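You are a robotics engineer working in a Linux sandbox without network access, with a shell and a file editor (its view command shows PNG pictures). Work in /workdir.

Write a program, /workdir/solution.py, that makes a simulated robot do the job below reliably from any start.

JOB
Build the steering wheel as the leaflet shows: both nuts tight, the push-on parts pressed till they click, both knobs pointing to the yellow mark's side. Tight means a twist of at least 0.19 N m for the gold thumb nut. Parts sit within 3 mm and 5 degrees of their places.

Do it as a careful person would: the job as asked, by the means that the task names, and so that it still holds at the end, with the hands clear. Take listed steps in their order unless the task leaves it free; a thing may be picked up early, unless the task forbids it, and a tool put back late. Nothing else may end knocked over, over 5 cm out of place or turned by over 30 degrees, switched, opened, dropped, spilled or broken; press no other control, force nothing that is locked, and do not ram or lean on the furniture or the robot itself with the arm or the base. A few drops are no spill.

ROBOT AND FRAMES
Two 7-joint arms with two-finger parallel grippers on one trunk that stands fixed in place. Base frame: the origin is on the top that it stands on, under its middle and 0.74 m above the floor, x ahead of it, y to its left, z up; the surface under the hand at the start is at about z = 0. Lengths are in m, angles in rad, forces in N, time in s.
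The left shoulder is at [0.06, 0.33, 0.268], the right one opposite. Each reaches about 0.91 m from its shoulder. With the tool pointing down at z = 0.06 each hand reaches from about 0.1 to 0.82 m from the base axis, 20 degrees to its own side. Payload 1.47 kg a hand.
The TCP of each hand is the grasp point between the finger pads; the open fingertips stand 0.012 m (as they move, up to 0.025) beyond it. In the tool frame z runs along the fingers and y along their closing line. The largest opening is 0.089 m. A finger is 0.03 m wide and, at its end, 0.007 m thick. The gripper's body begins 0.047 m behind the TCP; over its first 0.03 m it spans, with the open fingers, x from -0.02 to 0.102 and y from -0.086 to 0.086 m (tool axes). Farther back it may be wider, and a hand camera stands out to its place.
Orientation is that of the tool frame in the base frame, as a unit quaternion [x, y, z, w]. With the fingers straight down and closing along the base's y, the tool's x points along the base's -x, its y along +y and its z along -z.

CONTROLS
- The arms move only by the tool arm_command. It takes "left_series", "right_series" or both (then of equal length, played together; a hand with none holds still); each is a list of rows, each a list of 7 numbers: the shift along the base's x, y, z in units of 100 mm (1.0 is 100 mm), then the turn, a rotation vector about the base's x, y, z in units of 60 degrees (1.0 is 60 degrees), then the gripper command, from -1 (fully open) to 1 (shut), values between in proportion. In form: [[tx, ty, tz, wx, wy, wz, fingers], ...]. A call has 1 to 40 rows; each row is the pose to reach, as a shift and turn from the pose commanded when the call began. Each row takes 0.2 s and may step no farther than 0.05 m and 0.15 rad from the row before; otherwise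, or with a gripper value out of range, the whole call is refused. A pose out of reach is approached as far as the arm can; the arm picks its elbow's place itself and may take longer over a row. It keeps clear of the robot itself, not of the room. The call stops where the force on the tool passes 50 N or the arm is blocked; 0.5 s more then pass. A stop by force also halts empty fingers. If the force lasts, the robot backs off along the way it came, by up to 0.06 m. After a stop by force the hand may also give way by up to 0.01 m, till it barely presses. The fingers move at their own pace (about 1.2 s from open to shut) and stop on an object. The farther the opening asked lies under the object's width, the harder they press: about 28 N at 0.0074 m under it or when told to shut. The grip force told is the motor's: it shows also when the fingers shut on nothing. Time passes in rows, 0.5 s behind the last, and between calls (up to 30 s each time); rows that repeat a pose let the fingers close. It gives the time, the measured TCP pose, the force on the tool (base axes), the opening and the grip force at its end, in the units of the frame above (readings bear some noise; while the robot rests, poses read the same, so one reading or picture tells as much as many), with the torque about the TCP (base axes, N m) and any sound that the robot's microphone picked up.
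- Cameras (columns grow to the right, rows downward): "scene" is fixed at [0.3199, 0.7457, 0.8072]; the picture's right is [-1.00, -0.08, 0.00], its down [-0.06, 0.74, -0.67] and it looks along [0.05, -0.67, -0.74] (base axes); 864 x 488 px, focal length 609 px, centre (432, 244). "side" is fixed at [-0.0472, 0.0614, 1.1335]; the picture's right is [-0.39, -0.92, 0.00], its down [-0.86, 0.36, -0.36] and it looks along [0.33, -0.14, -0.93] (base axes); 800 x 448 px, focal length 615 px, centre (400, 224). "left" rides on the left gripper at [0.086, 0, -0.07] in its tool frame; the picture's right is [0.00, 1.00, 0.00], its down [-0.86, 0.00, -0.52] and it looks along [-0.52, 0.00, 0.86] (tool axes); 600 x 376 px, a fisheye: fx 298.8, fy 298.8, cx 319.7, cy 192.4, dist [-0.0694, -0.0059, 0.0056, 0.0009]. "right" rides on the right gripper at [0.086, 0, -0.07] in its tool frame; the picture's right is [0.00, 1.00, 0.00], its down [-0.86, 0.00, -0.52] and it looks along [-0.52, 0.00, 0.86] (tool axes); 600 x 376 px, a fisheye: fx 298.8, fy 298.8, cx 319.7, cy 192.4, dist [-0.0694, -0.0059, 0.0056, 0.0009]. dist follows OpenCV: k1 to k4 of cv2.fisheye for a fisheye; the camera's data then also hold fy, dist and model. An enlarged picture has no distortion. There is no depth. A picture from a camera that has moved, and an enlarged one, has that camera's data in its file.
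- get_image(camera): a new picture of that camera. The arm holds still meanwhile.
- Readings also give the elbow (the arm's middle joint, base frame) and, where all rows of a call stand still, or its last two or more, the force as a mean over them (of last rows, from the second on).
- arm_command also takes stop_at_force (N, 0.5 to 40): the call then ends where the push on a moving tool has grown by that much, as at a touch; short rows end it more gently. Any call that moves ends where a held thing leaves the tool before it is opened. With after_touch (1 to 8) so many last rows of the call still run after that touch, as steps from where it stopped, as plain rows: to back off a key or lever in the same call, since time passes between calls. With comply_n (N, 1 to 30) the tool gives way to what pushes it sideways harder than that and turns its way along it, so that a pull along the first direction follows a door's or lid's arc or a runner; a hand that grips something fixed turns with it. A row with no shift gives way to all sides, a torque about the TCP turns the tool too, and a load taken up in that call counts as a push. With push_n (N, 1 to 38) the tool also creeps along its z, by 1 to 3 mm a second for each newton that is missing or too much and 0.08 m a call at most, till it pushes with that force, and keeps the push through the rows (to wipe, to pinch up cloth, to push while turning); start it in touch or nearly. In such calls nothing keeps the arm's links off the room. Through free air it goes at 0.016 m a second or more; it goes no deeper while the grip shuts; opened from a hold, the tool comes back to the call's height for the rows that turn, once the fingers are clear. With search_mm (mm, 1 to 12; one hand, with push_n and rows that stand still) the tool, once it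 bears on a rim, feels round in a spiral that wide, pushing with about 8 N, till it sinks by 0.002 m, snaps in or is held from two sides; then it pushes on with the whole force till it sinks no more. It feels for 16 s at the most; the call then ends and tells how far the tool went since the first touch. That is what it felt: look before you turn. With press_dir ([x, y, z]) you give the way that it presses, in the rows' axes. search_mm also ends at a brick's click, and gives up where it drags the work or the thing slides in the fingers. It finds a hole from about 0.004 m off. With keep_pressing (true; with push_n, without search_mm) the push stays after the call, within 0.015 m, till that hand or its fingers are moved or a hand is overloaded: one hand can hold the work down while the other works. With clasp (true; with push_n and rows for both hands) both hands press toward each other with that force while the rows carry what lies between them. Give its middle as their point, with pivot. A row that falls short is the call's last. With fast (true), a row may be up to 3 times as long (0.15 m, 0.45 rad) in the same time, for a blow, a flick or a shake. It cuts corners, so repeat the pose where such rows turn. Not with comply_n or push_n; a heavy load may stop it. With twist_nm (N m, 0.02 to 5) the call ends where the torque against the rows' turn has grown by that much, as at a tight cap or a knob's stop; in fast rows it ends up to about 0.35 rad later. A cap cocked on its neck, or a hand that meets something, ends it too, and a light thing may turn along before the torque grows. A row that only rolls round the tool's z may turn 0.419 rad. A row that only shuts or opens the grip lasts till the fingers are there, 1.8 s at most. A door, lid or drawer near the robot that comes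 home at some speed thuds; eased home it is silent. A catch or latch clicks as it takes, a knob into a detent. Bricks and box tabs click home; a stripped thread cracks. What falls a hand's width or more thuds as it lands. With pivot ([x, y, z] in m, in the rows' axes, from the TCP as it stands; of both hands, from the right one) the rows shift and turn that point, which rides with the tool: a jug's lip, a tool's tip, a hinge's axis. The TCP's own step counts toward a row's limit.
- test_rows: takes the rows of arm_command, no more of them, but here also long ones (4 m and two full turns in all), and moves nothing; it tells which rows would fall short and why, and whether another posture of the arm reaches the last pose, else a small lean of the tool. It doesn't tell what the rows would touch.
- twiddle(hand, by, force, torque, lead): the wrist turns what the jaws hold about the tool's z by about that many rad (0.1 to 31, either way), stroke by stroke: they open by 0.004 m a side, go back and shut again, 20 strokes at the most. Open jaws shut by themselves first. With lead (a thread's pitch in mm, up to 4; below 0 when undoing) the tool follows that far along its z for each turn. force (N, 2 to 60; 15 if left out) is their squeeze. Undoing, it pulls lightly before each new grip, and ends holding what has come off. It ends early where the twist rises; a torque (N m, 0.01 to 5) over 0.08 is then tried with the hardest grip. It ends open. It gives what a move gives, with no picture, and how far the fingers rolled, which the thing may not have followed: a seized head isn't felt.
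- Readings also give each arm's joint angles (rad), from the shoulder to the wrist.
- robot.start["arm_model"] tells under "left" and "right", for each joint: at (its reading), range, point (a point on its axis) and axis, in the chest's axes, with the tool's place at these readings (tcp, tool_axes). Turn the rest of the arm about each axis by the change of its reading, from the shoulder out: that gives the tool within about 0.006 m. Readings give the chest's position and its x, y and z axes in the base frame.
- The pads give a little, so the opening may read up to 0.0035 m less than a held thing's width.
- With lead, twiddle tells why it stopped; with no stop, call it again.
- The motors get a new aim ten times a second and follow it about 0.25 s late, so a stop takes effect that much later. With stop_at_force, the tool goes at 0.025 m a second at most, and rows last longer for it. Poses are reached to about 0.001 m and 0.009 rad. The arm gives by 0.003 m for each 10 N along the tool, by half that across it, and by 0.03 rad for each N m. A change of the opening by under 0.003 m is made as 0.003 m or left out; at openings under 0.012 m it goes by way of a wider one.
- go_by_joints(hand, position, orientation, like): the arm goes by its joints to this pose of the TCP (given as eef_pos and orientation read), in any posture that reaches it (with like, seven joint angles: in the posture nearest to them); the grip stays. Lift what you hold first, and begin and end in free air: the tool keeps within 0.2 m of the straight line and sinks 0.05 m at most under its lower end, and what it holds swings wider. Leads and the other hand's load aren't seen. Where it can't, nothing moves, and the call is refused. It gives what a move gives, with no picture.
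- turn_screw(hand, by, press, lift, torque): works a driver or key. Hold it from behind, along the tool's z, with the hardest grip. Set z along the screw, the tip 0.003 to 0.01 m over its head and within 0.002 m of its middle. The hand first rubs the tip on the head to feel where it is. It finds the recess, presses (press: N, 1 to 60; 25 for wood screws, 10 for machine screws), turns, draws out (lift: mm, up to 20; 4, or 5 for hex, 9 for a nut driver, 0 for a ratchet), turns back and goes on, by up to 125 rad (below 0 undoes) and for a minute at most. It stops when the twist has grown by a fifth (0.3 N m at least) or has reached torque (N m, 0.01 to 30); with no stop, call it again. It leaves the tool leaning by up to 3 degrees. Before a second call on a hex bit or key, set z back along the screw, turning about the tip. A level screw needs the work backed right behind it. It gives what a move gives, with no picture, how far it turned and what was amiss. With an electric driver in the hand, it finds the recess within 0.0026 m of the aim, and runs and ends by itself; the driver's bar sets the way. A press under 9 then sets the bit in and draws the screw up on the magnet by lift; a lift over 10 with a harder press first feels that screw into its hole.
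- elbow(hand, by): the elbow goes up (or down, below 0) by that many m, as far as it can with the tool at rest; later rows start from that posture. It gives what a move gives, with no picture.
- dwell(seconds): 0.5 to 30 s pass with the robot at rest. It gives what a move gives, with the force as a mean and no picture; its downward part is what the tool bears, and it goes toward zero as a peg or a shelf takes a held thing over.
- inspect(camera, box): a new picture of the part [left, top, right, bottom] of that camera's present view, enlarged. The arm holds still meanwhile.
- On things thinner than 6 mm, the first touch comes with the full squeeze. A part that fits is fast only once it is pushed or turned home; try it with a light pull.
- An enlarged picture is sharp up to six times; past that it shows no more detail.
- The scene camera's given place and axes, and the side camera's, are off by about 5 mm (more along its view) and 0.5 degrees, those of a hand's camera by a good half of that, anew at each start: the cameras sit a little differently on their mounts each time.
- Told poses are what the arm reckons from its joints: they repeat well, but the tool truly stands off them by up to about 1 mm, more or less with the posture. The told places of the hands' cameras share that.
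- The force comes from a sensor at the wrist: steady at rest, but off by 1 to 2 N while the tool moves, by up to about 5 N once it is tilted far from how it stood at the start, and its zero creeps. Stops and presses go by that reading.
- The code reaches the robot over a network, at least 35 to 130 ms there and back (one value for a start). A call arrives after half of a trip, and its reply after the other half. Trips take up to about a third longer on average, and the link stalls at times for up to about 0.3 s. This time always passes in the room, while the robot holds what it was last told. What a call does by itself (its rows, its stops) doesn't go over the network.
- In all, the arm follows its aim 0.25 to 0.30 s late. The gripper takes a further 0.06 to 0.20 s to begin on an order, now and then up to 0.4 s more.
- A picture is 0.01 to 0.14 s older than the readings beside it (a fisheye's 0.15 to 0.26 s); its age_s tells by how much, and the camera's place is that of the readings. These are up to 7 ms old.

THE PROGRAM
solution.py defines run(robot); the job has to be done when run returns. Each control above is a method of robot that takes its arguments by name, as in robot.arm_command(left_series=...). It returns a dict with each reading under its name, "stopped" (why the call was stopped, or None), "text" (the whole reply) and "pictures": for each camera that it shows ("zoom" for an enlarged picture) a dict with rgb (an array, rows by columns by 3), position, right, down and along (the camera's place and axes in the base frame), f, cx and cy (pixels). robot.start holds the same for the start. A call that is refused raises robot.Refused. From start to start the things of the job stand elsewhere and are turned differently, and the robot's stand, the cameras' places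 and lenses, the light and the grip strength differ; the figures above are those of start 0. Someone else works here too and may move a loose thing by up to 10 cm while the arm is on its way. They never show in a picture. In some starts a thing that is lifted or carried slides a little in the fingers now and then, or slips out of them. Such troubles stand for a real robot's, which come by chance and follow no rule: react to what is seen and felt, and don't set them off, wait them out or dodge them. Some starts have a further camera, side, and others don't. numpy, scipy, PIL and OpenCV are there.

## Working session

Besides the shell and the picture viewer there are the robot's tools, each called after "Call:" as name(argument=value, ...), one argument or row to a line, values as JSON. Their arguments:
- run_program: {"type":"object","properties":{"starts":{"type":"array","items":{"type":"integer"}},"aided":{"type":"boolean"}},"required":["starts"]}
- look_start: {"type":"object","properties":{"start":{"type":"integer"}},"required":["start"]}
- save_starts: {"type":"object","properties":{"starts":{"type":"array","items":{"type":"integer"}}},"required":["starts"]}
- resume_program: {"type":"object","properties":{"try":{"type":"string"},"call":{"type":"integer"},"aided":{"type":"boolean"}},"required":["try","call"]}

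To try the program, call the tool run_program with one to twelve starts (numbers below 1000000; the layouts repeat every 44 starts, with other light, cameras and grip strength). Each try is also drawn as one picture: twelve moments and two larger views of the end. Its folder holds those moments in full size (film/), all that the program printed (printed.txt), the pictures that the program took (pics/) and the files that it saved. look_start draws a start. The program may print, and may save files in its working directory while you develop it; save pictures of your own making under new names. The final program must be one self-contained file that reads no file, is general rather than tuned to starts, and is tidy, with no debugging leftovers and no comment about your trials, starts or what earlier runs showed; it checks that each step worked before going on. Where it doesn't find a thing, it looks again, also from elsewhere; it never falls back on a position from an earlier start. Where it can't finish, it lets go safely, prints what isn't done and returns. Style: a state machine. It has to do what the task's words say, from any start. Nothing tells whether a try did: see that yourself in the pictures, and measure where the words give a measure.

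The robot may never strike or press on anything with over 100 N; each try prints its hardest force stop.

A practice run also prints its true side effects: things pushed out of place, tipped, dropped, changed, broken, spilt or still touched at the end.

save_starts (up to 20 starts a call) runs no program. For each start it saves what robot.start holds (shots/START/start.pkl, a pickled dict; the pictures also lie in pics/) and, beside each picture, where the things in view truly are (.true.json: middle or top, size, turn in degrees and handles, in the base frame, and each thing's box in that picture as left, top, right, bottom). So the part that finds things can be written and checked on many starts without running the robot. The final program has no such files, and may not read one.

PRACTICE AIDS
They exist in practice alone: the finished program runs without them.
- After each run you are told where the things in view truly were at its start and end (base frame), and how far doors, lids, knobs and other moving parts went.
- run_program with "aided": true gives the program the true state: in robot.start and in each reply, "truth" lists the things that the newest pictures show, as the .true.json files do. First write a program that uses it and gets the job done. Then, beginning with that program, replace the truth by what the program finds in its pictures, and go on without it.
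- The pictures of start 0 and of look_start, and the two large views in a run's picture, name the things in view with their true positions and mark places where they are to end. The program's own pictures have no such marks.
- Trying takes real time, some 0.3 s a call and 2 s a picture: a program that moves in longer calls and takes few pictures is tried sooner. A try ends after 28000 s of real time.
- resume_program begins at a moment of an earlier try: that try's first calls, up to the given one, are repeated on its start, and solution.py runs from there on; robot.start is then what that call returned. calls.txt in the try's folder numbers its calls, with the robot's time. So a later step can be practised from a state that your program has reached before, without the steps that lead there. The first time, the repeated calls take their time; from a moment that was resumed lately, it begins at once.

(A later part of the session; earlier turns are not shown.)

```bash
cd /workdir && cat src/70_job.py
```

```text
# ---------------------------------------------------------------- the job

MOST_TRIES = 30             # rounds of planning for one part
OVER_RIM = 12 * MM          # a part is lined up this far above its seat's rim
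NUT_TORQUE = 0.25
NUT_RUN = 22                # a nut that is tight after fewer rad than this has jammed on its way


class State(enum.Enum):
    SURVEY, CHOOSE, FIND, PLAN, APPROACH, GRASP, SET_DOWN, CARRY, ALIGN, INSERT, FASTEN, CHECK, PRESS, TURN = range(14)
    DROPPED, BLOCKED, FINISH, DONE = range(14, 18)


class Job:
    """Each state is a method of the same name that returns the next state."""

    def __init__(self, robot):
        readings = dict(robot.start)
        self.robot, self.world = robot, World()
        self.arms = [Arm(robot, readings, side) for side in ('left', 'right')]
        self.planner = Planner(self.world, self.arms)
        self.scout = Scout(self.world, self.planner)
        self.arm, self.part, self.seat, self.way = self.arms[0], None, None, None
        self.visits = collections.Counter()         # of each state, for the present part
        self.last_seen, self.felt_home, self.skew, self.rolled = None, False, 0.0, 0.0

    def run(self):
        state = State.SURVEY
        while state is not State.DONE:
            self.visits[state] += 1
            try:
                state = getattr(self, state.name.lower())()
            except Dropped:
                state = State.DROPPED
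            except (Blocked, self.robot.Refused):
                state = State.BLOCKED

    @property
    def kind(self):
        return self.part.kind

    # Finding

    def survey(self):
        world = self.world
        for arm in self.arms:
            arm.calibrate()
        if not self.scout.search(lambda: world.wheel, np.ones(len(SPOTS)), 12, self.arms):
            return State.FINISH
        self.scout.start_over()
        self.scout.search(lambda: world.leaflet and not any(map(world.missing, KINDS)), np.ones(len(SPOTS)), 16, self.arms)
        return State.CHOOSE

    def choose(self):
        """Takes up the leaflet's next step, with the part that lies nearest to a free seat of its kind."""
        world = self.world
        kind = next((part.kind for part in world.parts if not part.seat), None)
        if kind is None:
            return State.FINISH
        parts = [part for part in world.parts if part.kind is kind]
        pairs = [(part, seat) for part in parts if not part.seat for seat in set(kind.seats) - {part.seat for part in parts}]
        self.part, self.seat = min(pairs, key=lambda pair: apart(pair[0].body.pose, world.seat_pose(kind, pair[1]))
                                   if pair[0].body else np.inf)
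        self.visits.clear()
        self.scout.start_over()
        self.last_seen, self.felt_home = None, False
        return State.PLAN if self.part.body else State.FIND

    def find(self):
        """Looks for the part, or for another of its kind that isn't known yet."""
        world, self.part.body = self.world, None
        spare = [part for part in world.missing(self.kind) if part is not self.part]
        if self.scout.seek(self.kind, lambda: len(world.missing(self.kind)) <= len(spare), self.arm, self.last_seen):
            self.part = self.part if self.part.body else spare[0]
            return State.PLAN
        if not self.scout.ghosts or self.visits[State.FIND] > MOST_TRIES / 2:
            return State.FINISH
        self.scout.start_over()
        return State.FIND

    def lose(self):
        """Gives up the belief in where the part lies."""
        body, self.part.body = self.part.body, None
        self.last_seen = body.middle
        self.scout.ghosts += [body.middle] * bool(body.raised)
        return State.FIND

    def look_closely(self, reach):
        """Finds the part again within reach of where it is believed to lie, and tells whether it is there."""
        kind, believed = self.kind, self.part.body
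        view = self.arm.zoom(believed.middle, kind.model.span + reach)
        match = recognise(view, kind, believed.footing, reach, self.world.bodies(self.part), believed)
        there = self.scout.credible(view, kind, match, 0.45, 0.3)
        self.part.body = turned_like(kind, match.body, believed) if there else believed
        return there

    # Picking

    def plan(self):
        if self.visits[State.PLAN] > MOST_TRIES:
            return State.FINISH
        self.way = self.planner.best(self.part, self.seat)
        if not self.way:
            return self.lose() if self.visits[State.FIND] < 8 else State.FINISH
        self.arm = self.way.arm
        return State.APPROACH

    def approach(self):
        """Comes down over the part in two stages, looking at it from each; if it lies otherwise than thought, plans anew."""
        arm, idle, way, planned = self.arm, self.planner.other(self.arm), self.way, self.part.body.pose @ self.way.grip
        if not (self.planner.travel(idle, self.planner.parking(idle)) and self.planner.travel(arm, moved(planned, Z * HOVER))):
            raise Blocked
        for height, least_opening, reach in ((HOVER, 0.05, 0.02), (0.035, 0, 0.008)):
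            arm.grip(max(way.opening, least_opening))
            arm.move(moved(self.part.body.pose @ way.grip, Z * height), CAREFUL)
            if not self.look_closely(reach):
                return self.lose()
            pose = self.part.body.pose @ way.grip
            station = self.planner.pickup(arm, self.part, way.grip, way.width, self.world.obstacles(self.part))
            if not station or norm((pose - planned)[:3, 3]) > 0.015 or angle_between(pose, planned) > 12 * DEG:
                return State.PLAN
            way.opening = station.opening
        arm.grip(way.opening)
        return State.GRASP

    def grasp(self):
        """Comes down on the part in the plane of the pads, and shuts the fingers."""
        arm, pose = self.arm, self.part.body.pose @ self.way.grip
        upward = unit(Z - pose[:3, 1] * pose[2, 1])
        if not arm.reaches([moved(pose, upward * 0.026), pose]):
            raise Blocked
        arm.move(moved(pose, upward * 0.026), GENTLE)
        if arm.touch(pose, 5, 4 * MM):
            arm.move(moved(arm.aim, upward * 1.5 * MM))
            if norm((arm.aim - pose)[:3, 3]) > 5 * MM:
                raise Blocked
        arm.grip(0)
        if abs(arm.gap - self.way.width) > 3.5 * MM:
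            arm.grip(self.way.opening)
            raise Blocked
        on_stud = self.kind.fastening == 'screw' and self.world.at_seat(self.part, self.seat)
        arm.load, self.part.body = Body(self.kind.model, inverse(self.way.grip)), None
        if on_stud and arm.tug():
            return State.FASTEN
        self.visits[State.INSERT], self.rolled = 0, 0.0
        arm.rise(0.02, GENTLE)
        return State.SET_DOWN if self.way.turn is None else State.CARRY

    def bring(self, goal):
        """Takes the load to the goal, low over the table where that can be done."""
        poses = self.planner.low_route(self.arm, goal, self.part)
        if poses and self.arm.reaches(poses[::-max(len(poses) // 8, 1)][::-1]):
            self.arm.follow(poses, CAREFUL)
        elif not self.planner.travel(self.arm, goal, self.part):
            raise Blocked

    def set_down(self):
        """Lays the part on a free spot of the table and looks how it has come to rest."""
        arm = self.arm
        self.bring(moved(self.way.goal, Z * 0.02))
        arm.touch(moved(self.way.goal, Z * -0.004), 3, 3 * MM)
        self.part.body = self.planner.fallen(self.kind, arm.held)
        arm.release(12 * MM)
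        arm.rise(HOVER)
        arm.grip(max(arm.opening, 0.05))
        return State.PLAN if self.look_closely(0.025) else self.lose()

    # Mounting

    @property
    def seated(self):
        return Body(self.kind.model, self.world.seat_pose(self.kind, self.seat, self.way.turn))

    def goal(self, height=0.0):
        """The tool's pose with the load this far above its seat."""
        return moved(self.seated.pose @ inverse(self.arm.load.pose), Z * height)

    def height_left(self):
        return self.arm.pose[2, 3] - self.goal()[2, 3]

    def over_rim(self):
        return self.goal((self.kind.rim - self.kind.foot) * MM + OVER_RIM)

    def carry(self):
        self.bring(self.over_rim())
        return State.ALIGN

    def look_at_seat(self, hider):
        """A picture of the seat, by which the wheel's place is set right. The hider is a body that covers some of it."""
        world = self.world
        view = self.arm.zoom(self.seated.pose[:3, 3], self.kind.model.span + 0.05)
        carrier, inside = world.carrier(self.kind)
        match = settle(view, carrier, 6 * MM, 3 * DEG, [*inside, hider], doubts(4, 1, 0.2, 2))
        if match.holds(0.45, 0.08):
            world.place_wheel(match.body.pose)
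            view.eye = view.eye - Z * (match.body.middle - carrier.middle)[2]
        return view

    def align(self):
        """Measures the part in the fingers and its seat in one picture, and moves until they are in line."""
        arm = self.arm
        for _ in range(4):
            view = self.look_at_seat(arm.held)
            match = in_fingers(view, arm.held, arm.pose[:3, :3])
            if match.holds(0.35, 0.15):
                held = pointing(view, match.body) if self.kind.pointer else match.body
                arm.load = held.at(inverse(arm.pose) @ held.pose)
            elif self.visits[State.BLOCKED] < 2:
                raise Blocked
            corners = apply(arm.load.pose, self.kind.model.corners)
            error = norm((apply(self.over_rim(), corners) - apply(arm.pose, corners))[:, :2]).max()
            arm.move(self.over_rim(), GENTLE)
            if error < 2.5 * MM:
                break
        return State.INSERT

    def insert(self):
        """Lowers the part until it bears, and feels for the hole if it stands on the rim."""
        arm, fastening = self.arm, self.kind.fastening
        arm.sounds.clear()
        arm.touch(self.goal(-6 * MM))
        if self.height_left() < {'lay': 2.5, 'press': 3.5, 'screw': 0}[fastening] * MM:
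            return State.FASTEN
        found = arm.push(6, search_mm=3)['stopped'] or (fastening == 'screw' and arm.tug())
        if found and fastening == 'lay':
            arm.touch(self.goal(-6 * MM))
        if found and self.height_left() < {'lay': 3, 'press': 7, 'screw': 7}[fastening] * MM:
            return State.FASTEN
        arm.withdraw(self.over_rim()[2, 3] - arm.pose[2, 3])
        if self.visits[State.INSERT] > 2:
            raise Blocked
        return State.ALIGN

    def fasten(self):
        """Screws a nut tight, and lets go. A push-on part is pressed only when it has been seen to stand right."""
        self.felt_home = self.screw() if self.kind.fastening == 'screw' else self.kind.fastening == 'lay'
        self.let_go()
        return State.CHECK

    def let_go(self):
        self.arm.load = None
        self.arm.grip(max(self.arm.opening, self.way.width + 5 * MM))
        self.arm.withdraw(0.04)

    def screw(self):
        """Runs the nut down its stud and tells whether it got tight at the foot. One that has jammed is undone."""
        arm = self.arm
        for _ in range(4):
            reply = arm.twiddle(by=31, force=15, torque=NUT_TORQUE, lead=1.0)
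            self.rolled += abs(reply['fingers rolled'])
            if 'rose to the torque' in reply['text']:
                if self.rolled >= NUT_RUN:
                    return True
                arm.twiddle(by=-self.rolled - 3, force=40, torque=2 * NUT_TORQUE, lead=-1.0)
                self.rolled = 0.0
                break
            if arm.gap < self.way.width:
                break
        return False

    def check(self):
        """Looks how the part sits. It is pressed or turned where that is missing, and taken again if it is off its seat."""
        kind, visits = self.kind, self.visits
        self.arm.grip(max(self.arm.opening, 0.05))
        view = self.look_at_seat(self.seated)
        match = settle(view, self.seated, 5 * MM, 20 * DEG * (kind.period > 0), [], doubts(4, 3, 2, 6))
        body = pointing(view, match.body) if kind.pointer else match.body
        offset, self.last_seen = body.middle - self.seated.middle, body.middle
        self.skew = wrap(heading(body.pose[:3, 0]) - heading(self.seated.pose[:3, 0])) * kind.pointer
        slack, tilt = (3.5 * MM, 2.5 * DEG) if kind.fastening == 'lay' else (4.5 * MM, 7 * DEG)
        in_line = match.holds(0.45, 0.3) and norm(offset[:2]) < slack and body.tilt < tilt
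        clicked = 'snap' in self.arm.sounds
        crooked = clicked and abs(self.skew) > 4 * DEG and visits[State.FASTEN] < 3
        if self.felt_home and not crooked and (in_line or kind.fastening != 'lay' or visits[State.CHECK] > 2):
            self.part.seat = self.seat
            return State.CHOOSE
        if in_line and not crooked and kind.fastening == 'press' and visits[State.PRESS] < visits[State.FASTEN]:
            return State.TURN if abs(self.skew) > 1.8 * DEG and not clicked and visits[State.TURN] < 5 else State.PRESS
        self.part.body, self.felt_home = body if match.holds() else None, False
        return State.PLAN if self.part.body else State.FIND

    def press(self):
        """Presses the part with the tips of the shut fingers, ever harder until it clicks."""
        arm = self.arm
        top = self.seated.pose[:3, 3] + Z * (self.kind.model.high[2] + fingertip(0))
        top = make_pose(top, tool_axes(tool_angles(arm.aim)[0]))
        arm.grip(0)
        arm.move(moved(top, Z * 0.012), GENTLE)
        arm.touch(moved(top, Z * -0.004))
        for force in (20, 30, 38):
            if 'snap' not in arm.sounds:
                arm.push(force, slant=0.35)
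        if 'snap' not in arm.sounds:
            arm.shove(-2.5 * MM, 3)
        self.felt_home = 'snap' in arm.sounds
        arm.withdraw(0.03)
        return State.CHECK

    def turn(self):
        """Takes a knob by its sides again and turns it by what its pointer is off; once it has clicked it is fast."""
        arm, pose = self.arm, self.seated.pose @ self.way.grip
        arm.grip(self.way.width + 6 * MM)
        arm.move(moved(pose, Z * 0.022), GENTLE)
        if not arm.touch(moved(pose, Z * 2 * MM), 5, 4 * MM):
            arm.grip(0)
            arm.follow([moved(arm.aim, turn=Z * -self.skew, pivot=self.seated.middle)], twist_nm=0.1)
        self.let_go()
        return State.CHECK

    # Mishaps and the end

    def dropped(self):
        arm = self.arm
        self.last_seen, arm.load = arm.held.middle, None
        arm.grip(0.05)
        return State.FIND

    def blocked(self):
        """Draws back. A load is put down again, and a grasp that has failed isn't preferred next time."""
        arm = self.arm
        if self.visits[State.BLOCKED] > MOST_TRIES or not self.part:
            return State.FINISH
        arm.follow([at_height(arm.aim, max(arm.aim[2, 3], np.clip(arm.aim[2, 3] + 0.03, 0.11, 0.16)))], CAREFUL, stop_at_force=20)
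        if arm.load:
            self.way = self.planner.putting_back(arm, self.part)
            return State.SET_DOWN if self.way else State.FINISH
        if not self.part.body:
            return State.CHECK if self.felt_home else State.FIND
        self.part.failed += [self.part.body.pose @ self.way.grip] if self.way else []
        return State.PLAN

    def finish(self):
        for arm in self.arms:
            try:
                if arm.load:
                    arm.touch(at_height(arm.aim, 0), 3, 5 * MM)
                    arm.release()
                    arm.rise(0.05)
                self.planner.travel(arm, self.planner.parking(arm))
            except (Dropped, Blocked, self.robot.Refused):
                arm.load = None
        undone = [part.kind.name for part in self.world.parts if not part.seat]
        print('Not mounted: ' + ', '.join(undone) if undone else 'The steering wheel is built.')
        return State.DONE


def run(robot):
    Job(robot).run()
```

```bash
cd /workdir && cat src/50_arm.py src/55_world.py
```

```text
# ---------------------------------------------------------------- the arms

WIDEST = 0.0888
ROW_TURN = 0.14
BRISK, CAREFUL, GENTLE, CREEP = 0.045, 0.03, 0.012, 0.002


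class Dropped(Exception):
    """The held part has left the fingers."""


class Blocked(Exception):
    """A move met something, fell short or has no free way."""


class Chain:
    """An arm's kinematics. Postures are sought with the elbow up, in the upright plane through the shoulder."""

    def __init__(self, start, side, tool):
        model, chest = start['arm_model'][side], np.array(start['chest axes'])
        self.zero, self.limits, self.tool = np.array(model['at']), np.array(model['range']), tool
        self.axes = np.array([unit(axis) for axis in np.array(model['axis']) @ chest])
        self.points = np.array(model['point']) @ chest + start['chest position']
        self.shoulder = self.points[0]

    def frames(self, joints):
        """The tool's pose, and each joint's axis and a point on it."""
        turning, shift, axes, points = np.eye(3), np.zeros(3), [], []
        for axis, point, angle in zip(self.axes, self.points, joints - self.zero):
            axes.append(turning @ axis)
            points.append(turning @ point + shift)
            turning = turning @ rot(axis * angle)
            shift = points[-1] - turning @ point
        return make_pose(shift, turning) @ self.tool, np.array(axes), np.array(points)

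    def solve(self, pose, seed=None):
        """The joint angles for a pose, near the seed if there is one; None where they don't keep within the limits."""
        wrist = pose[:3, 3] - 0.25 * pose[:3, 2] - self.shoulder
        if norm(wrist) > 0.75:
            return None
        roll = wrap(tool_angles(pose)[0] - heading(wrist) - np.pi) * np.sign(self.axes[6, 2])
        joints = np.array([heading(wrist) * np.sign(self.axes[0, 2]), 0, 0, 2, 0, 1.2, roll] if seed is None else seed)
        free = [0, 1, 3, 4, 5, 6]
        for _ in range(25):
            tool, axes, points = self.frames(joints)
            error = np.concatenate([(pose - tool)[:3, 3], 0.3 * cv2.Rodrigues(pose[:3, :3] @ tool[:3, :3].T)[0][:, 0]])
            if norm(error) < 1e-4:
                joints[6] = wrap(joints[6])
                return joints if self.leeway(joints) > 0 else None
            slopes = np.hstack([np.cross(axes, tool[:3, 3] - points), 0.3 * axes])[free].T
            step = np.linalg.solve(slopes.T @ slopes + 1e-4 * np.eye(6), slopes.T @ error)
            joints[free] += step * min(1, 0.6 / abs(step).max())
        return None

    def leeway(self, joints):
        """How far the joints are from their limits and from the stretched arm, less a margin."""
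        room = np.minimum(joints - self.limits[:, 0], self.limits[:, 1] - joints) - (0.2, 0.1, 0, 0.02, 0.2, 0.1, 0.1)
        return min(room.min(), joints[3] - 0.72)

    def balls(self, joints, whole=False):
        """Balls round the wrist and the forearm; if whole, round the upper arm and the hand too."""
        tool, axes, points = self.frames(joints)
        wrist, flange, back = points[4], points[6], -tool[:3, 2]
        forearm = axes[4] * np.sign(axes[4] @ (points[3] - wrist))
        balls = [(*(wrist + forearm * run), 0.055) for run in np.arange(0, 0.35, 0.055)]
        balls += [(*(flange + back * run), 0.048) for run in (0.03, 0.07, 0.11)]
        if whole:
            balls += [(*point, 0.065) for point in np.linspace(points[1], points[3], 5)]
            balls += [(*apply(tool, point), 0.075) for point in ((0, 0.02, -0.04), (0, -0.02, -0.04), (0.05, 0, -0.1))]
        return np.array(balls)


class Arm:
    """One arm with its gripper and camera. Both arms share the robot's latest readings."""

    def __init__(self, robot, readings, side):
        self.robot, self.readings, self.side = robot, readings, side
        self.aim, self.opening = self.pose, self.gap
        self.chain = Chain(robot.start, side, self.pose)
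        self.lens = View(robot.start['pictures'][side], blockers=[self.hand]).carried(inverse(self.pose))
        self.eye_error, self.table_hue, self.load = np.zeros(3), None, None
        self.sounds, self.at_rest = set(), True

    @property
    def pose(self):
        axes = Rotation.from_quat(self.readings[f'{self.side}_orientation']).as_matrix()
        return make_pose(self.readings[f'{self.side}_eef_pos'], axes)

    @property
    def gap(self):
        return self.readings[f'{self.side}_finger_gap']

    @property
    def joints(self):
        return np.array(self.readings[f'{self.side}_joint angles'])

    @property
    def hand(self):
        return Body(hand_model(self.gap), self.pose)

    @property
    def held(self):
        """The load, which is kept in the tool frame, as it stands in the base frame."""
        return self.load.at(self.pose @ self.load.pose)

    def call(self, control, **arguments):
        reply = getattr(self.robot, control)(**arguments)
        self.readings.update(reply)
        self.sounds.update(word for word in ('snap', 'thud') if word in reply['text'].partition('heard:')[2])
        self.at_rest = control == 'dwell'
        return reply

    def rows(self, poses):
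        fingers = np.clip(1 - 2 * self.opening / WIDEST, -1, 1)
        rows = [(*(pose - self.aim)[:3, 3] * 10, *rotvec(pose[:3, :3] @ self.aim[:3, :3].T) / (60 * DEG), fingers)
                for pose in poses]
        return {f'{self.side}_series': np.array(rows).tolist()}

    def reaches(self, poses):
        return 'every row is in reach' in self.robot.test_rows(**self.rows(poses))['text']

    def conclude(self, reply, goal, by_feel=False):
        """Takes stock after a move. Unless it went by feel, it has to have arrived."""
        miss = max(norm((self.pose - goal)[:3, 3]), 0.1 * angle_between(self.pose, goal))
        self.aim = self.pose if reply['stopped'] or miss > 2 * MM else goal
        if self.load and (self.gap < 6 * MM or 'left the tool' in (reply['stopped'] or '')):
            raise Dropped
        if not by_feel and (reply['stopped'] or miss > 14 * MM):
            raise Blocked

    def command(self, poses, **feel):
        reply = self.call('arm_command', **self.rows(poses), **feel)
        self.conclude(reply, self.pose if 'push_n' in feel else poses[-1], bool(feel))
        return reply

    def follow(self, poses, step=BRISK, **feel):
        """Goes through the poses along straight lines, in rows no longer than step."""
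        rows, last = [], self.aim
        for pose in poses:
            count = int(max(norm((pose - last)[:3, 3]) / step, angle_between(last, pose) / ROW_TURN)) + 1
            rows += [between(last, pose, (row + 1) / count) for row in range(count)]
            last = pose
        while True:
            count = len(list(itertools.takewhile(lambda row: angle_between(self.aim, row) < 3, rows[:40])))
            reply, rows = self.command(rows[:count], **feel), rows[count:]
            if not rows or reply['stopped']:
                return reply

    def move(self, pose, step=BRISK):
        if not np.allclose(pose, self.aim, atol=2e-4):
            self.follow([pose], step)

    def rise(self, height, step=CAREFUL):
        self.move(moved(self.aim, Z * height), step)

    def touch(self, pose, force=3, step=CREEP):
        """Goes toward the pose until it meets something; tells whether it did."""
        return bool(self.follow([pose], step, stop_at_force=force)['stopped'])

    def push(self, force, slant=0.0, **feel):
        """Presses down. The arm yields outward under a load, which a slant toward its shoulder makes up for."""
        outward = unit((self.aim[:3, 3] - self.chain.shoulder) * (1, 1, 0))
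        return self.command([self.aim] * 3, push_n=force, press_dir=(-Z - slant * outward).tolist(), **feel)

    def shove(self, height, count=1):
        """A step up or down from a touch or a press, which leaves the arm short of its aim."""
        reply = self.call('arm_command', **self.rows([moved(self.aim, Z * height)] * count))
        self.conclude(reply, self.pose, by_feel=True)

    def withdraw(self, height):
        top = moved(self.pose, Z * height)
        self.shove(0.03)
        self.move(at_height(self.aim, max(top[2, 3], self.aim[2, 3])), CAREFUL)

    def tug(self):
        """Pulls lightly at what the fingers hold, and tells whether that is fast."""
        low = self.aim
        fast = self.touch(moved(low, Z * 5 * MM), 5)
        if fast:
            self.move(low)
        return fast

    def grip(self, opening):
        if abs(opening - self.opening) > 1 * MM:
            self.opening = opening
            self.command([self.aim])

    def release(self, spare=6 * MM):
        self.load = None
        self.grip(min(self.gap + spare, WIDEST))

    def swing(self, joints):
        """Goes by the joints to this posture."""
        pose = self.chain.frames(joints)[0]
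        reply = self.call('go_by_joints', hand=self.side, position=pose[:3, 3].tolist(), like=joints.tolist(),
                          orientation=Rotation.from_matrix(pose[:3, :3]).as_quat().tolist())
        self.conclude(reply, pose)

    def twiddle(self, **arguments):
        self.load = None
        reply = self.call('twiddle', hand=self.side, **arguments)
        self.aim, self.opening = self.pose, self.gap
        return reply

    def view(self, picture):
        return View(picture, self.pose[:3, :3] @ self.eye_error, [self.hand], self.table_hue)

    def come_to_rest(self):
        """Waits out the age of a picture, so that it shows the present pose."""
        if not self.at_rest:
            self.conclude(self.call('dwell', seconds=0.5), self.aim, by_feel=True)

    def look(self):
        self.come_to_rest()
        return self.view(self.robot.get_image(camera=self.side)['pictures'][self.side])

    def zoom(self, point, radius):
        """An enlarged picture of what lies within the radius round the point."""
        self.come_to_rest()
        lens = self.lens.carried(self.pose)
        half = int(np.clip(radius * lens.scale(point), 50, lens.size.min() // 2))
        middle = np.clip(lens.project(point), half, lens.size - half).astype(int)
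        box = [*(middle - half).tolist(), *(middle + half).tolist()]
        return self.view(self.robot.inspect(camera=self.side, box=box)['pictures']['zoom'])

    def calibrate(self):
        """Measures how the camera really sits on its mount, from where it shows the open fingers."""
        self.grip(0.055)
        view = self.zoom(apply(self.pose, Z * 0.008), 0.07)
        view.blockers = []
        hand = Body(hand_model(self.gap + 1 * MM), self.pose)
        match = fit(view, hand, doubts(4, 4, 0.01, 0.01), 5 * MM, axes=self.pose[:3, :3])
        if match.holds(0.4, 0.2):
            self.eye_error -= apply(inverse(self.pose), match.body.pose[:3, 3])


# ---------------------------------------------------------------- what is known of the room

@dataclass(eq=False)
class Part:
    kind: Kind
    body: Body = None           # None while it isn't known where it lies
    seat: tuple = None          # set once it is fast on the wheel
    failed: list = field(default_factory=list)      # grasps that didn't work, as poses of the tool


@functools.lru_cache(maxsize=None)
def hand_balls(millimetres):
    """The gripper's skin at an opening, as balls in the tool frame: bare at the fingers, padded behind them."""
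    skin = hand_model(millimetres * MM).skin
    return np.c_[skin, np.where(skin[:, 2] > -0.03, 0, 4 * MM)]


def placed(balls, pose):
    return np.c_[apply(pose, balls[:, :3]), balls[:, 3]]


class World:
    def __init__(self):
        self.parts = [Part(kind) for kind in KINDS for _ in kind.seats]
        self.stand = Body(STAND, np.eye(4))
        self.wheel = self.leaflet = self.walls = self.extent = None
        self.bare = np.zeros(FLOOR.shape[:2], bool)

    def seat_pose(self, kind, seat, turn=0.0):
        return self.wheel.pose @ make_pose(np.array([*seat, kind.foot]) * MM, rot(Z * turn))

    def at_seat(self, part, seat):
        """Whether a loose part stands at its seat already."""
        return part.body.raised and part.body.tilt < 10 * DEG and apart(part.body.pose, self.seat_pose(part.kind, seat)) < 5 * MM

    def place_wheel(self, pose):
        """Sets the wheel flat on the table, in line with a pose of its own or of a plate on it."""
        self.wheel = Body(WHEEL, make_pose(pose[:3, 3] * (1, 1, 0), rot(Z * heading(pose[:3, 0]))))

    def table_frame(self):
        """The wheel's pose, turned so that its y points away from the robot."""
        return moved(self.wheel.pose, turn=Z * HALF * (self.wheel.pose[:3, 1] @ self.wheel.pose[:3, 3] < 0))

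    def carrier(self, kind):
        """The body that bears the kind's seats, and those that stand on it."""
        base = FACE_KIND if kind.foot > FACE_KIND.foot else BOARD_KIND if BOARD_KIND.foot < kind.foot < FACE_KIND.foot else None
        bodies = self.assembly()
        carrier = next(body for body in bodies if body.model is (base.model if base else WHEEL))
        return carrier, [body for body in bodies if body is not carrier]

    def fixtures(self):
        return [body for body in (self.wheel, self.leaflet, self.stand) if body]

    def missing(self, kind):
        return [part for part in self.parts if part.kind is kind and not part.body and not part.seat]

    def assembly(self):
        mounted = [Body(part.kind.model, self.seat_pose(part.kind, part.seat)) for part in self.parts if part.seat]
        return [self.wheel, *mounted] if self.wheel else []

    def bodies(self, without=None):
        """All that is known to stand on the table."""
        loose = [part.body for part in self.parts if part.body and part is not without]
        return [*self.assembly(), *loose, self.stand] + [self.leaflet] * bool(self.leaflet)

    def obstacles(self, without=None):
        return self.bodies(without) + [self.walls] * bool(self.walls)

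    def add_table(self, bare):
        """Widens the known table top, which lies square to the wheel. Walls may stand behind it and near its ends."""
        self.bare |= bare
        if self.wheel:
            frame = self.table_frame()
            cells = apply(inverse(frame), np.c_[FLOOR[self.bare], np.zeros(self.bare.sum())])
            low, high = np.percentile(cells[:, :2], [0.1, 99.9], axis=0)
            self.extent = (inverse(frame), low, high)
            left, right, back = (low[0] - 0.13) / MM, (high[0] + 0.13) / MM, high[1] / MM
            self.walls = Body(Model(block(None, 0, back + 200, 3000, 400, 0, 2000),
                                    *[block(None, x, 0, 400, 3000, 0, 2000) for x in (left - 200, right + 200)]), frame)

    def on_table(self, points, margin=0.0):
        frame, low, high = self.extent
        local = apply(frame, points)[..., :2]
        return ((local > low + margin) & (local < high - margin)).all(-1)
```

```bash
cd /workdir && cat src/60_planner.py
```

```text
# ---------------------------------------------------------------- planning

HOVER = 0.09                # a hand looks at a part from this far above its grasp
PAD = 14.8 * MM             # half a finger's width
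LEAST_ROOM = 1 * MM
BERTH = 0.06                # the arms keep this far from each other
EASY = 5                    # a part is moved elsewhere first if mounting it from where it lies costs more
IDLE_COST = 4               # of moving a tipped part without turning it


@dataclass
class Grasp:
    """How one arm takes a part, and where it lets go of it: on its seat, or on a free spot of the table."""
    arm: Arm
    grip: np.ndarray        # the tool in the part's frame
    width: float            # of the part between the fingers
    opening: float
    goal: np.ndarray        # the tool where it lets go
    turn: float             # the part's turn on its seat; None on the table
    cost: float


def grip_pose(pinch, closing, swing, slide, depth):
    """The tool in the part's frame, swung about its closing line, with the fingertips at depth past the pinch."""
    axes = tool_axes(closing - np.pi / 2, swing)
    return make_pose(np.array(pinch.middle) * MM + axes @ (slide, 0, depth - fingertip(pinch.width * MM)), axes)


def closings(part):
    """The headings, in the part's frame, of the closing lines that can be used on it as it lies."""
    pinch, up = part.kind.pinch, part.body.pose[2, :3]
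    if pinch.closing is None and abs(up[2]) > 0.95:
        return np.arange(0, FULL, 15 * DEG)
    first = heading(up) + np.pi / 2 if pinch.closing is None else pinch.closing
    return np.array([first, first + HALF])


def fit_pad(kind, closing, swing, floors):
    """The slide and depth at which swung fingers cover most of the pinch, and how deep it then lies inside the pads.
    A floor is a direction in the part's frame in which the table will lie, with the room to leave above it."""
    pinch, axes = kind.pinch, tool_axes(closing - np.pi / 2, swing)
    middle, level = np.array(pinch.middle) * MM, tool_axes(closing - np.pi / 2)
    slides, depths = np.arange(-12, 13, 2) * MM, np.full(13, 8 * MM)
    for down, room in floors:
        floor = middle[2] - (pinch.ledge + 2) * MM if pinch.ledge else ((kind.model.corners - middle) @ down).max() - room
        across, sideways, along = down @ axes
        corner = slides * across + PAD * abs(across) + (pinch.width / 2 + 14) * MM * abs(sideways)
        depths = np.minimum(depths, (floor - corner) / along)
    grid = np.linspace(-MM, MM, 7)
    patch = np.array([(u * pinch.patch[0], 0, v * pinch.patch[1]) for u in grid for v in grid]) @ level.T @ axes
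    inside = np.minimum(PAD - abs(patch[:, 0] - slides[:, None]), depths[:, None] - patch[:, 2])
    best = (np.clip(inside, 0, 5 * MM).mean(1) - 1e-3 * abs(slides)).argmax()
    return slides[best], depths[best], inside[best].max()


def endings(kind, level, lies):
    """The tilts about the closing line at which a part that lies at this tilt may be let go, each with a cost.
    It need not be turned all the way to its next rest, for it falls onto that by itself."""
    if abs(lies) < 40 * DEG:
        return [(0, 0.0)]
    across, height = np.ptp(kind.model.corners @ level, axis=0)[::2]
    if abs(lies) < 135 * DEG:
        short = np.sign(lies) * 0.5 * np.arctan2(across, height)
        return [(0, 0.0), (0.3, short / 2), (0.7, short)]
    short = 0.5 * np.arctan2(height, across)
    return [(cost, side * (np.pi / 2 + share * short)) for side in (-1, 1)
            for cost, share in ((0, 0), (0.3, 1), (0.9, 1.6))]


def leaning_grips(part):
    """The ways to take a part and lay it down upright, or nearer to that: the cost, the grip, the width between
    the fingers and the tool's last lean. Where it lies on other things, there are shallow grips too."""
    kind, down = part.kind, -part.body.pose[2, :3]
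    rooms = np.array([2, 6, 10, 14] if part.body.raised and not kind.pinch.ledge else [2]) * MM
    for closing, room in itertools.product(closings(part), rooms):
        level = tool_axes(closing - np.pi / 2)
        lies = np.arctan2(down @ level[:, 0], down @ level[:, 2])
        for extra, ends in endings(kind, level, lies) if abs(down @ level[:, 1]) < 0.6 else ():
            floors = [(down, room), (tool_axes(closing - np.pi / 2, ends)[:, 2], -1 * MM)]
            turn = wrap(lies - ends)
            for lean in (np.arange(-35, 61, 5) if abs(turn) > 40 * DEG else np.arange(-30, 61, 15)) * DEG:
                if -36 * DEG < lean + turn < 61 * DEG:
                    slide, depth, bite = fit_pad(kind, closing, lies + lean, floors)
                    cost = extra + 300 * max(7 * MM - bite, 0) + 0.5 * max(abs(lean), abs(lean + turn)) + 30 * (room - rooms[0])
                    if bite > 2.5 * MM:
                        yield cost, grip_pose(kind.pinch, closing, lies + lean, slide, depth), kind.pinch.width * MM, lean + turn


def moving_grips(part):
    """The same for a part that is only moved. It is taken as a box that stands upright: across any side that fits
    between the fingers, and anywhere along it."""
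    body, extra = part.body, IDLE_COST * (part.body.tilt > 40 * DEG)
    along = max(body.pose[:3, :3].T[::-1], key=lambda axis: round(norm(axis[:2]), 1))
    for yaw in heading(along) + np.array([0, HALF / 2]):
        frame = make_pose(body.footing, rot(Z * yaw))
        width, length, height = np.ptp(apply(inverse(frame) @ body.pose, body.model.corners), axis=0) / MM
        box = Model(block(None, 0, 0, width, length, 0, height))
        runs = [11, *np.arange(25, length / 2 - 5, 15)]
        for offset in [0, *[side * run for run in runs for side in (-1, 1)]] * int(width < 62):
            pinch = Pinch((0, offset, height / 2), width, (min(length / 2 - 3, 12), height / 2 - 1), (), 0)
            for cost, grip, _, lean in leaning_grips(Part(replace(part.kind, model=box, pinch=pinch), Body(box, frame))):
                yield extra + cost + 0.3 + 0.03 * abs(offset), inverse(body.pose) @ frame @ grip, width * MM, lean


def crowding(room):
    return 2 * (1 - np.clip(room / AMPLE, 0, 1)) ** 3


@dataclass
class Station:
    """A pose that a hand can come straight down to: its cost, the opening to come with and the joints above it."""
    cost: float
    opening: float
    joints: np.ndarray


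class Planner:
    def __init__(self, world, arms):
        self.world, self.arms = world, arms

    def other(self, arm):
        return self.arms[1 - self.arms.index(arm)]

    @staticmethod
    def arm_body(arm, joints, margin=0.0):
        balls = (arm.chain.balls(joints, whole=True) + (0, 0, 0, margin)) / MM
        return Body(Model(*[block(None, x, y, 2 * r, 2 * r, z - r, z + r, r) for x, y, z, r in balls]), np.eye(4))

    def parking(self, arm):
        """Where an idle arm waits: raised, and swung outward as far as the room allows."""
        for swing, radius in itertools.product(np.sign(arm.chain.shoulder[1]) * np.arange(60, -16, -15) * DEG, (0.38, 0.25)):
            pose = at_height(make_pose(arm.chain.shoulder + rot(Z * swing) @ X * radius, tool_axes(swing + HALF)), 0.48)
            if self.world.walls and self.world.walls.distance(pose[:3, 3]) > 0.15:
                break
        return pose

    def surroundings(self, part):
        """For each arm, all that it must keep clear of while it handles the part."""
        parked = {arm: self.arm_body(arm, arm.chain.solve(self.parking(arm)), BERTH) for arm in self.arms}
        return {arm: self.world.obstacles(part) + [parked[self.other(arm)]] for arm in self.arms}

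    # Single poses

    def station(self, arm, pose, openings, obstacles):
        low = arm.chain.solve(pose)
        if low is None:
            return None
        near, rated = [body for body in obstacles if body.distance(pose[:3, 3]) < 0.25], []
        for opening in openings:
            balls = placed(hand_balls(round(opening / MM)), pose)
            room = min(AMPLE, (balls[:, 2] - balls[:, 3])[balls[:, 3] > 0].min())
            for height, body in itertools.product((0, 0.03, 0.06, HOVER), near):
                if room >= LEAST_ROOM and (not height or body.model.span > 0.1):
                    room = min(room, body.clearance(balls[::3 if height else 1] + (0, 0, height, 0)))
            if room >= LEAST_ROOM:
                rated.append((crowding(room) + 40 * (openings[0] - opening), opening))
            if room > 6 * MM:
                break
        high = arm.chain.solve(moved(pose, Z * HOVER), low) if rated else None
        if high is None or abs(high - low).max() > 1:
            return None
        limb = np.vstack([arm.chain.balls(low), arm.chain.balls(high)])
        room = min(body.clearance(limb) for body in obstacles if body.model.span > 0.1)
        strain = max(0, 0.4 - min(arm.chain.leeway(low), arm.chain.leeway(high)))
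        strain += max(0, max(abs(low[6]), abs(high[6])) - 2.4)
        strain += 40 * max(0, 0.28 - norm(pose[:2, 3] - self.other(arm).chain.shoulder[:2]))
        return Station(min(rated)[0] + crowding(room) + 2 * strain, min(rated)[1], high) if room >= LEAST_ROOM else None

    def pickup(self, arm, part, grip, width, obstacles):
        pose = part.body.pose @ grip
        found = self.station(arm, pose, width + np.array([16, 10, 6]) * MM, obstacles)
        if found:
            found.cost += 2.5 * sum(apart(pose, tried) < 0.03 and angle_between(pose, tried) < 25 * DEG
                                    for tried in part.failed)
        return found

    # Whole moves

    def mounting(self, part, seat, obstacles, arms):
        """The best way to take the part as it lies and set it on its seat with the tool upright, or None."""
        kind, pinch, best = part.kind, part.kind.pinch, None
        if part.body.tilt > 40 * DEG:
            return None
        slides = [0, -8 * MM, 8 * MM] if kind.fastening == 'press' else [0]
        styles = [(100 * abs(slide) + 0.5 * rank, slide, tip, arm)
                  for slide in slides for rank, tip in enumerate(pinch.tips) for arm in arms]
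        styles = [(extra + sum(norm(point[:2] - arm.chain.shoulder[:2]) for point in (part.body.middle, self.world.wheel.middle)),
                   slide, tip, arm) for extra, slide, tip, arm in styles]
        for extra, slide, tip, arm in sorted(styles, key=lambda style: style[0]):
            if best and best.cost < extra + 0.6:
                break
            arrivals = {}
            for closing in closings(part):
                grip = grip_pose(pinch, closing, 0, slide, (pinch.middle[2] - tip) * MM)
                start = self.pickup(arm, part, grip, pinch.width * MM, obstacles[arm])
                turns = np.arange(0, FULL, kind.period) if kind.period else np.arange(0, FULL, 30 * DEG) - closing
                for turn in turns if start else ():
                    key, goal = round((closing + turn) / DEG) % 360, self.world.seat_pose(kind, seat, turn) @ grip
                    if key not in arrivals:
                        arrivals[key] = self.station(arm, goal, [(pinch.width + 5) * MM], obstacles[arm])
                    end = arrivals[key]
                    cost = end and extra + start.cost + end.cost + 0.1 * abs(end.joints - start.joints).max()
                    if end and (not best or cost < best.cost):
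                        best = Grasp(arm, grip, pinch.width * MM, start.opening, goal, turn, cost)
        return best

    def shifting(self, part, seat, obstacles, arms, grips, foresight):
        """A way to lay the part down elsewhere, by one of these grips, so that it can be taken better; or None.
        Foresight is the number of further moves that are checked."""
        starts = []
        for (cost, grip, width, lean), arm in itertools.product(sorted(grips, key=lambda option: option[0]), arms):
            if len(starts) > 5 and cost > min(start[0] for start in starts):
                break
            start = self.pickup(arm, part, grip, width, obstacles[arm])
            if start:
                cost += start.cost + norm(part.body.middle[:2] - arm.chain.shoulder[:2])
                starts.append((cost, arm, grip, width, start.opening, lean))
        for cost, arm, grip, width, opening, lean in sorted(starts, key=lambda start: start[0])[:8]:
            for body in self.landings(arm, part, grip, width, lean, obstacles[arm]):
                laid = Part(part.kind, self.fallen(part.kind, body))
                if not foresight or self.workable(laid, seat, obstacles, arm, foresight - 1):
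                    return Grasp(arm, grip, width, opening, body.pose @ grip, None, cost)
        return None

    def workable(self, part, seat, obstacles, arm, foresight):
        """Whether the arm could with ease mount the part as it lies or, if it is tipped, turn it."""
        if part.body.tilt < 40 * DEG:
            way = self.mounting(part, seat, obstacles, [arm])
        else:
            way = self.shifting(part, seat, obstacles, [arm], leaning_grips(part), foresight)
        return way and way.cost < (EASY if way.turn is not None else IDLE_COST)

    @staticmethod
    def fallen(kind, body):
        """The part on the table in the rest that is nearest to how it is turned."""
        up = body.pose[2, :3]
        sides = [rot(rest)[2] for rest in kind.rests]
        if kind.pinch.closing is None and norm(up[:2]) > 0.1:
            sides.append(unit(up * (1, 1, 0)))
        side = body.pose[:3, :3] @ max(sides, key=lambda side: side @ up)
        tipping = np.cross(side, Z)
        tipping *= np.arccos(np.clip(side[2], -1, 1)) / (norm(tipping) + 1e-12)
        return body.at(kind.model.resting(rot(tipping) @ body.pose[:3, :3], body.middle * (1, 1, 0)))

    def putting_back(self, arm, part):
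        """A way to lay the load on the table as it is held, or None."""
        grip, held = inverse(arm.load.pose), Part(part.kind, arm.held)
        body = next(self.landings(arm, held, grip, arm.gap, tool_angles(arm.pose)[1], self.surroundings(part)[arm]), None)
        return body and Grasp(arm, grip, arm.gap, arm.gap, body.pose @ grip, None, 0.0)

    def landings(self, arm, part, grip, width, lean, obstacles):
        """The part as it would stand on free spots of the table, held at this lean; the handiest first."""
        model, yaw = part.kind.model, tool_angles(part.body.pose @ grip)[0]
        points = np.pad(FLOOR[::10, ::10].reshape(-1, 2), ((0, 0), (0, 1)))
        reach = norm(points[:, :2] - arm.chain.shoulder[:2])
        points = points[(reach > 0.27) & (reach < 0.56) & self.world.on_table(points, 0.07 + model.span)]
        room = np.min([body.distance(points + Z * 0.01) for body in obstacles], 0) - model.span
        costs = np.where(room > 0.02, norm(points - part.body.middle) + 6 * np.maximum(0.08 - room, 0), np.inf)
        for _ in range(6):
            if costs.min(initial=np.inf) == np.inf:
                return
            spot, choices = points[costs.argmin()], []
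            costs[norm(points - spot) < 0.06] = np.inf
            for turn in np.arange(-HALF, HALF, 30 * DEG):
                body = Body(model, model.resting(tool_axes(yaw + turn, lean) @ grip[:3, :3].T, spot))
                found = self.station(arm, body.pose @ grip, [width + 12 * MM], obstacles)
                if found:
                    choices.append((found.cost + 0.15 * abs(turn), body))
            yield from (body for _, body in sorted(choices, key=lambda choice: choice[0])[:3])

    def best(self, part, seat):
        obstacles = self.surroundings(part)
        direct = self.mounting(part, seat, obstacles, self.arms)
        if direct and (direct.cost < EASY or self.world.at_seat(part, seat)):
            return direct
        grips, foresight = [*leaning_grips(part), *moving_grips(part)], int(not part.body.raised)
        return (self.shifting(part, seat, obstacles, self.arms, grips, foresight) or direct
                or self.shifting(part, seat, obstacles, self.arms, grips, 0))

    # Ways through the air

    def in_transit(self, arm, part, berth):
        """The hand and its load as balls in the tool frame, and all that they must keep clear of."""
        balls, idle = hand_balls(round(arm.gap / MM))[::3], self.other(arm)
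        if arm.load:
            skin = apply(arm.load.pose, arm.load.model.skin)
            balls = np.vstack([balls, np.pad(skin[::1 + len(skin) // 300], ((0, 0), (0, 1)))])
        return balls, self.world.obstacles(part) + [self.arm_body(idle, idle.joints, berth)]

    @staticmethod
    def is_free(arm, joints, margin, balls, obstacles, lift=0.0):
        tool = arm.chain.frames(joints)[0]
        hand, limb = placed(balls, tool) + (0, 0, lift, 0), arm.chain.balls(joints) + (0, 0, lift, 0)
        return hand[:, 2].min() > 0.01 + margin and all(
            body.clearance(hand) > margin and (body.model.span < 0.1 or body.clearance(limb) > 0)
            for body in obstacles if body.model.span > 0.1 or norm(body.middle - tool[:3, 3]) < 0.3)

    @staticmethod
    def sweep(first, last):
        """The postures between two by which to check the way, each with the room to keep; that is less near the ends."""
        count = int(abs((last - first) * (2, 2, 1, 2, 1, 1, 1)).max() / 0.1) + 2
        return [(first + (last - first) * step / count, min(3 * step - 2, 3 * (count - step) - 2, 10) * MM)
                for step in range(1, count)]

    @staticmethod
    def drawn_in(arm, pose):
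        """A pose on the way to or from this one, at an easy reach and with the tool upright."""
        outward = (pose[:3, 3] - arm.chain.shoulder) * (1, 1, 0)
        yaw = heading(outward) + HALF + np.clip(wrap(tool_angles(pose)[0] - heading(outward) - HALF), -2.4, 2.4)
        return at_height(make_pose(arm.chain.shoulder + 0.24 * unit(outward), tool_axes(yaw)), max(pose[2, 3], 0.16))

    def travel(self, arm, goal, part=None):
        """Takes the hand through the air to the goal, and tells whether there was a way."""
        if norm((arm.aim - goal)[:3, 3]) < 0.01 and angle_between(arm.aim, goal) < 10 * DEG:
            arm.move(goal)
            return True
        for height, postures in itertools.islice(self.routes(arm, goal, part), 6):
            try:
                arm.move(at_height(arm.aim, max(arm.aim[2, 3], height)), CAREFUL)
                for joints in postures:
                    arm.swing(joints)
            except arm.robot.Refused:
                continue
            arm.move(goal, CAREFUL)
            return True
        return False

    def routes(self, arm, goal, part):
        """Ways from the arm's place to over the goal: a height to rise to, and the postures to swing through from there."""
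        for berth, detours in itertools.product((BERTH, 0), ((), (0,), (1,), (0, 1))):
            balls, obstacles = self.in_transit(arm, part, berth)
            for height in (0.08, 0.14, 0.19, 0.26, 0.36):
                ends = [at_height(pose, max(pose[2, 3], height)) for pose in (arm.aim, goal)]
                joints = [arm.joints if height <= arm.aim[2, 3] else arm.chain.solve(ends[0], arm.joints)]
                joints += [arm.chain.solve(pose) for pose in [*[self.drawn_in(arm, ends[end]) for end in detours], ends[1]]]
                legs = list(zip(joints, joints[1:]))
                if all(posture is not None for posture in joints) and all(
                        self.is_free(arm, *step, balls, obstacles) for leg in legs for step in self.sweep(*leg)):
                    yield height, [posture for leg in legs for posture in self.stages(arm, *leg)]

    def stages(self, arm, first, last):
        """The postures at which a swing has to stop, so that the tool keeps near to a straight line between them."""
        places = np.array([arm.chain.frames(joints)[0][:3, 3] for joints in np.linspace(first, last, 7)])
        stray = norm(places - np.linspace(places[0], places[-1], 7)).max()
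        if stray < 0.12 and places[:, 2].min() > places[[0, -1], 2].min() - 0.03:
            return [last]
        return self.stages(arm, first, (first + last) / 2) + self.stages(arm, (first + last) / 2, last)

    def low_route(self, arm, goal, part):
        """Poses that carry a load to the goal no higher than is needed; None where it takes a swing of the joints."""
        balls, obstacles = self.in_transit(arm, part, BERTH / 2)
        ends = [arm.chain.solve(arm.aim, arm.joints), arm.chain.solve(goal)]
        if ends[0] is None or ends[1] is None:
            return None
        poses, heights = [arm.aim], [0]
        for joints, margin in self.sweep(*ends):
            poses.append(arm.chain.frames(joints)[0])
            levels = np.arange(min(arm.aim[2, 3], goal[2, 3]), 0.2, 0.012)
            heights.append(next((z for z in levels if self.is_free(arm, joints, margin, balls, obstacles, z - poses[-1][2, 3])), None))
            if heights[-1] is None:
                return None
        poses, heights = poses + [goal], np.array(heights + [0])
        heights = np.max([heights, np.roll(heights, 1), np.roll(heights, -1)], 0)
        heights[[0, -1]] = np.maximum(heights[[0, -1]], (arm.aim[2, 3], goal[2, 3]))
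        runs = np.cumsum([0] + [apart(*pair) + 0.03 * angle_between(*pair) for pair in zip(poses, poses[1:])])
        heights = (heights - 1.5 * abs(runs[:, None] - runs)).max(1)
        return [at_height(pose, height) for pose, height in zip(poses, heights)] + [goal]
```

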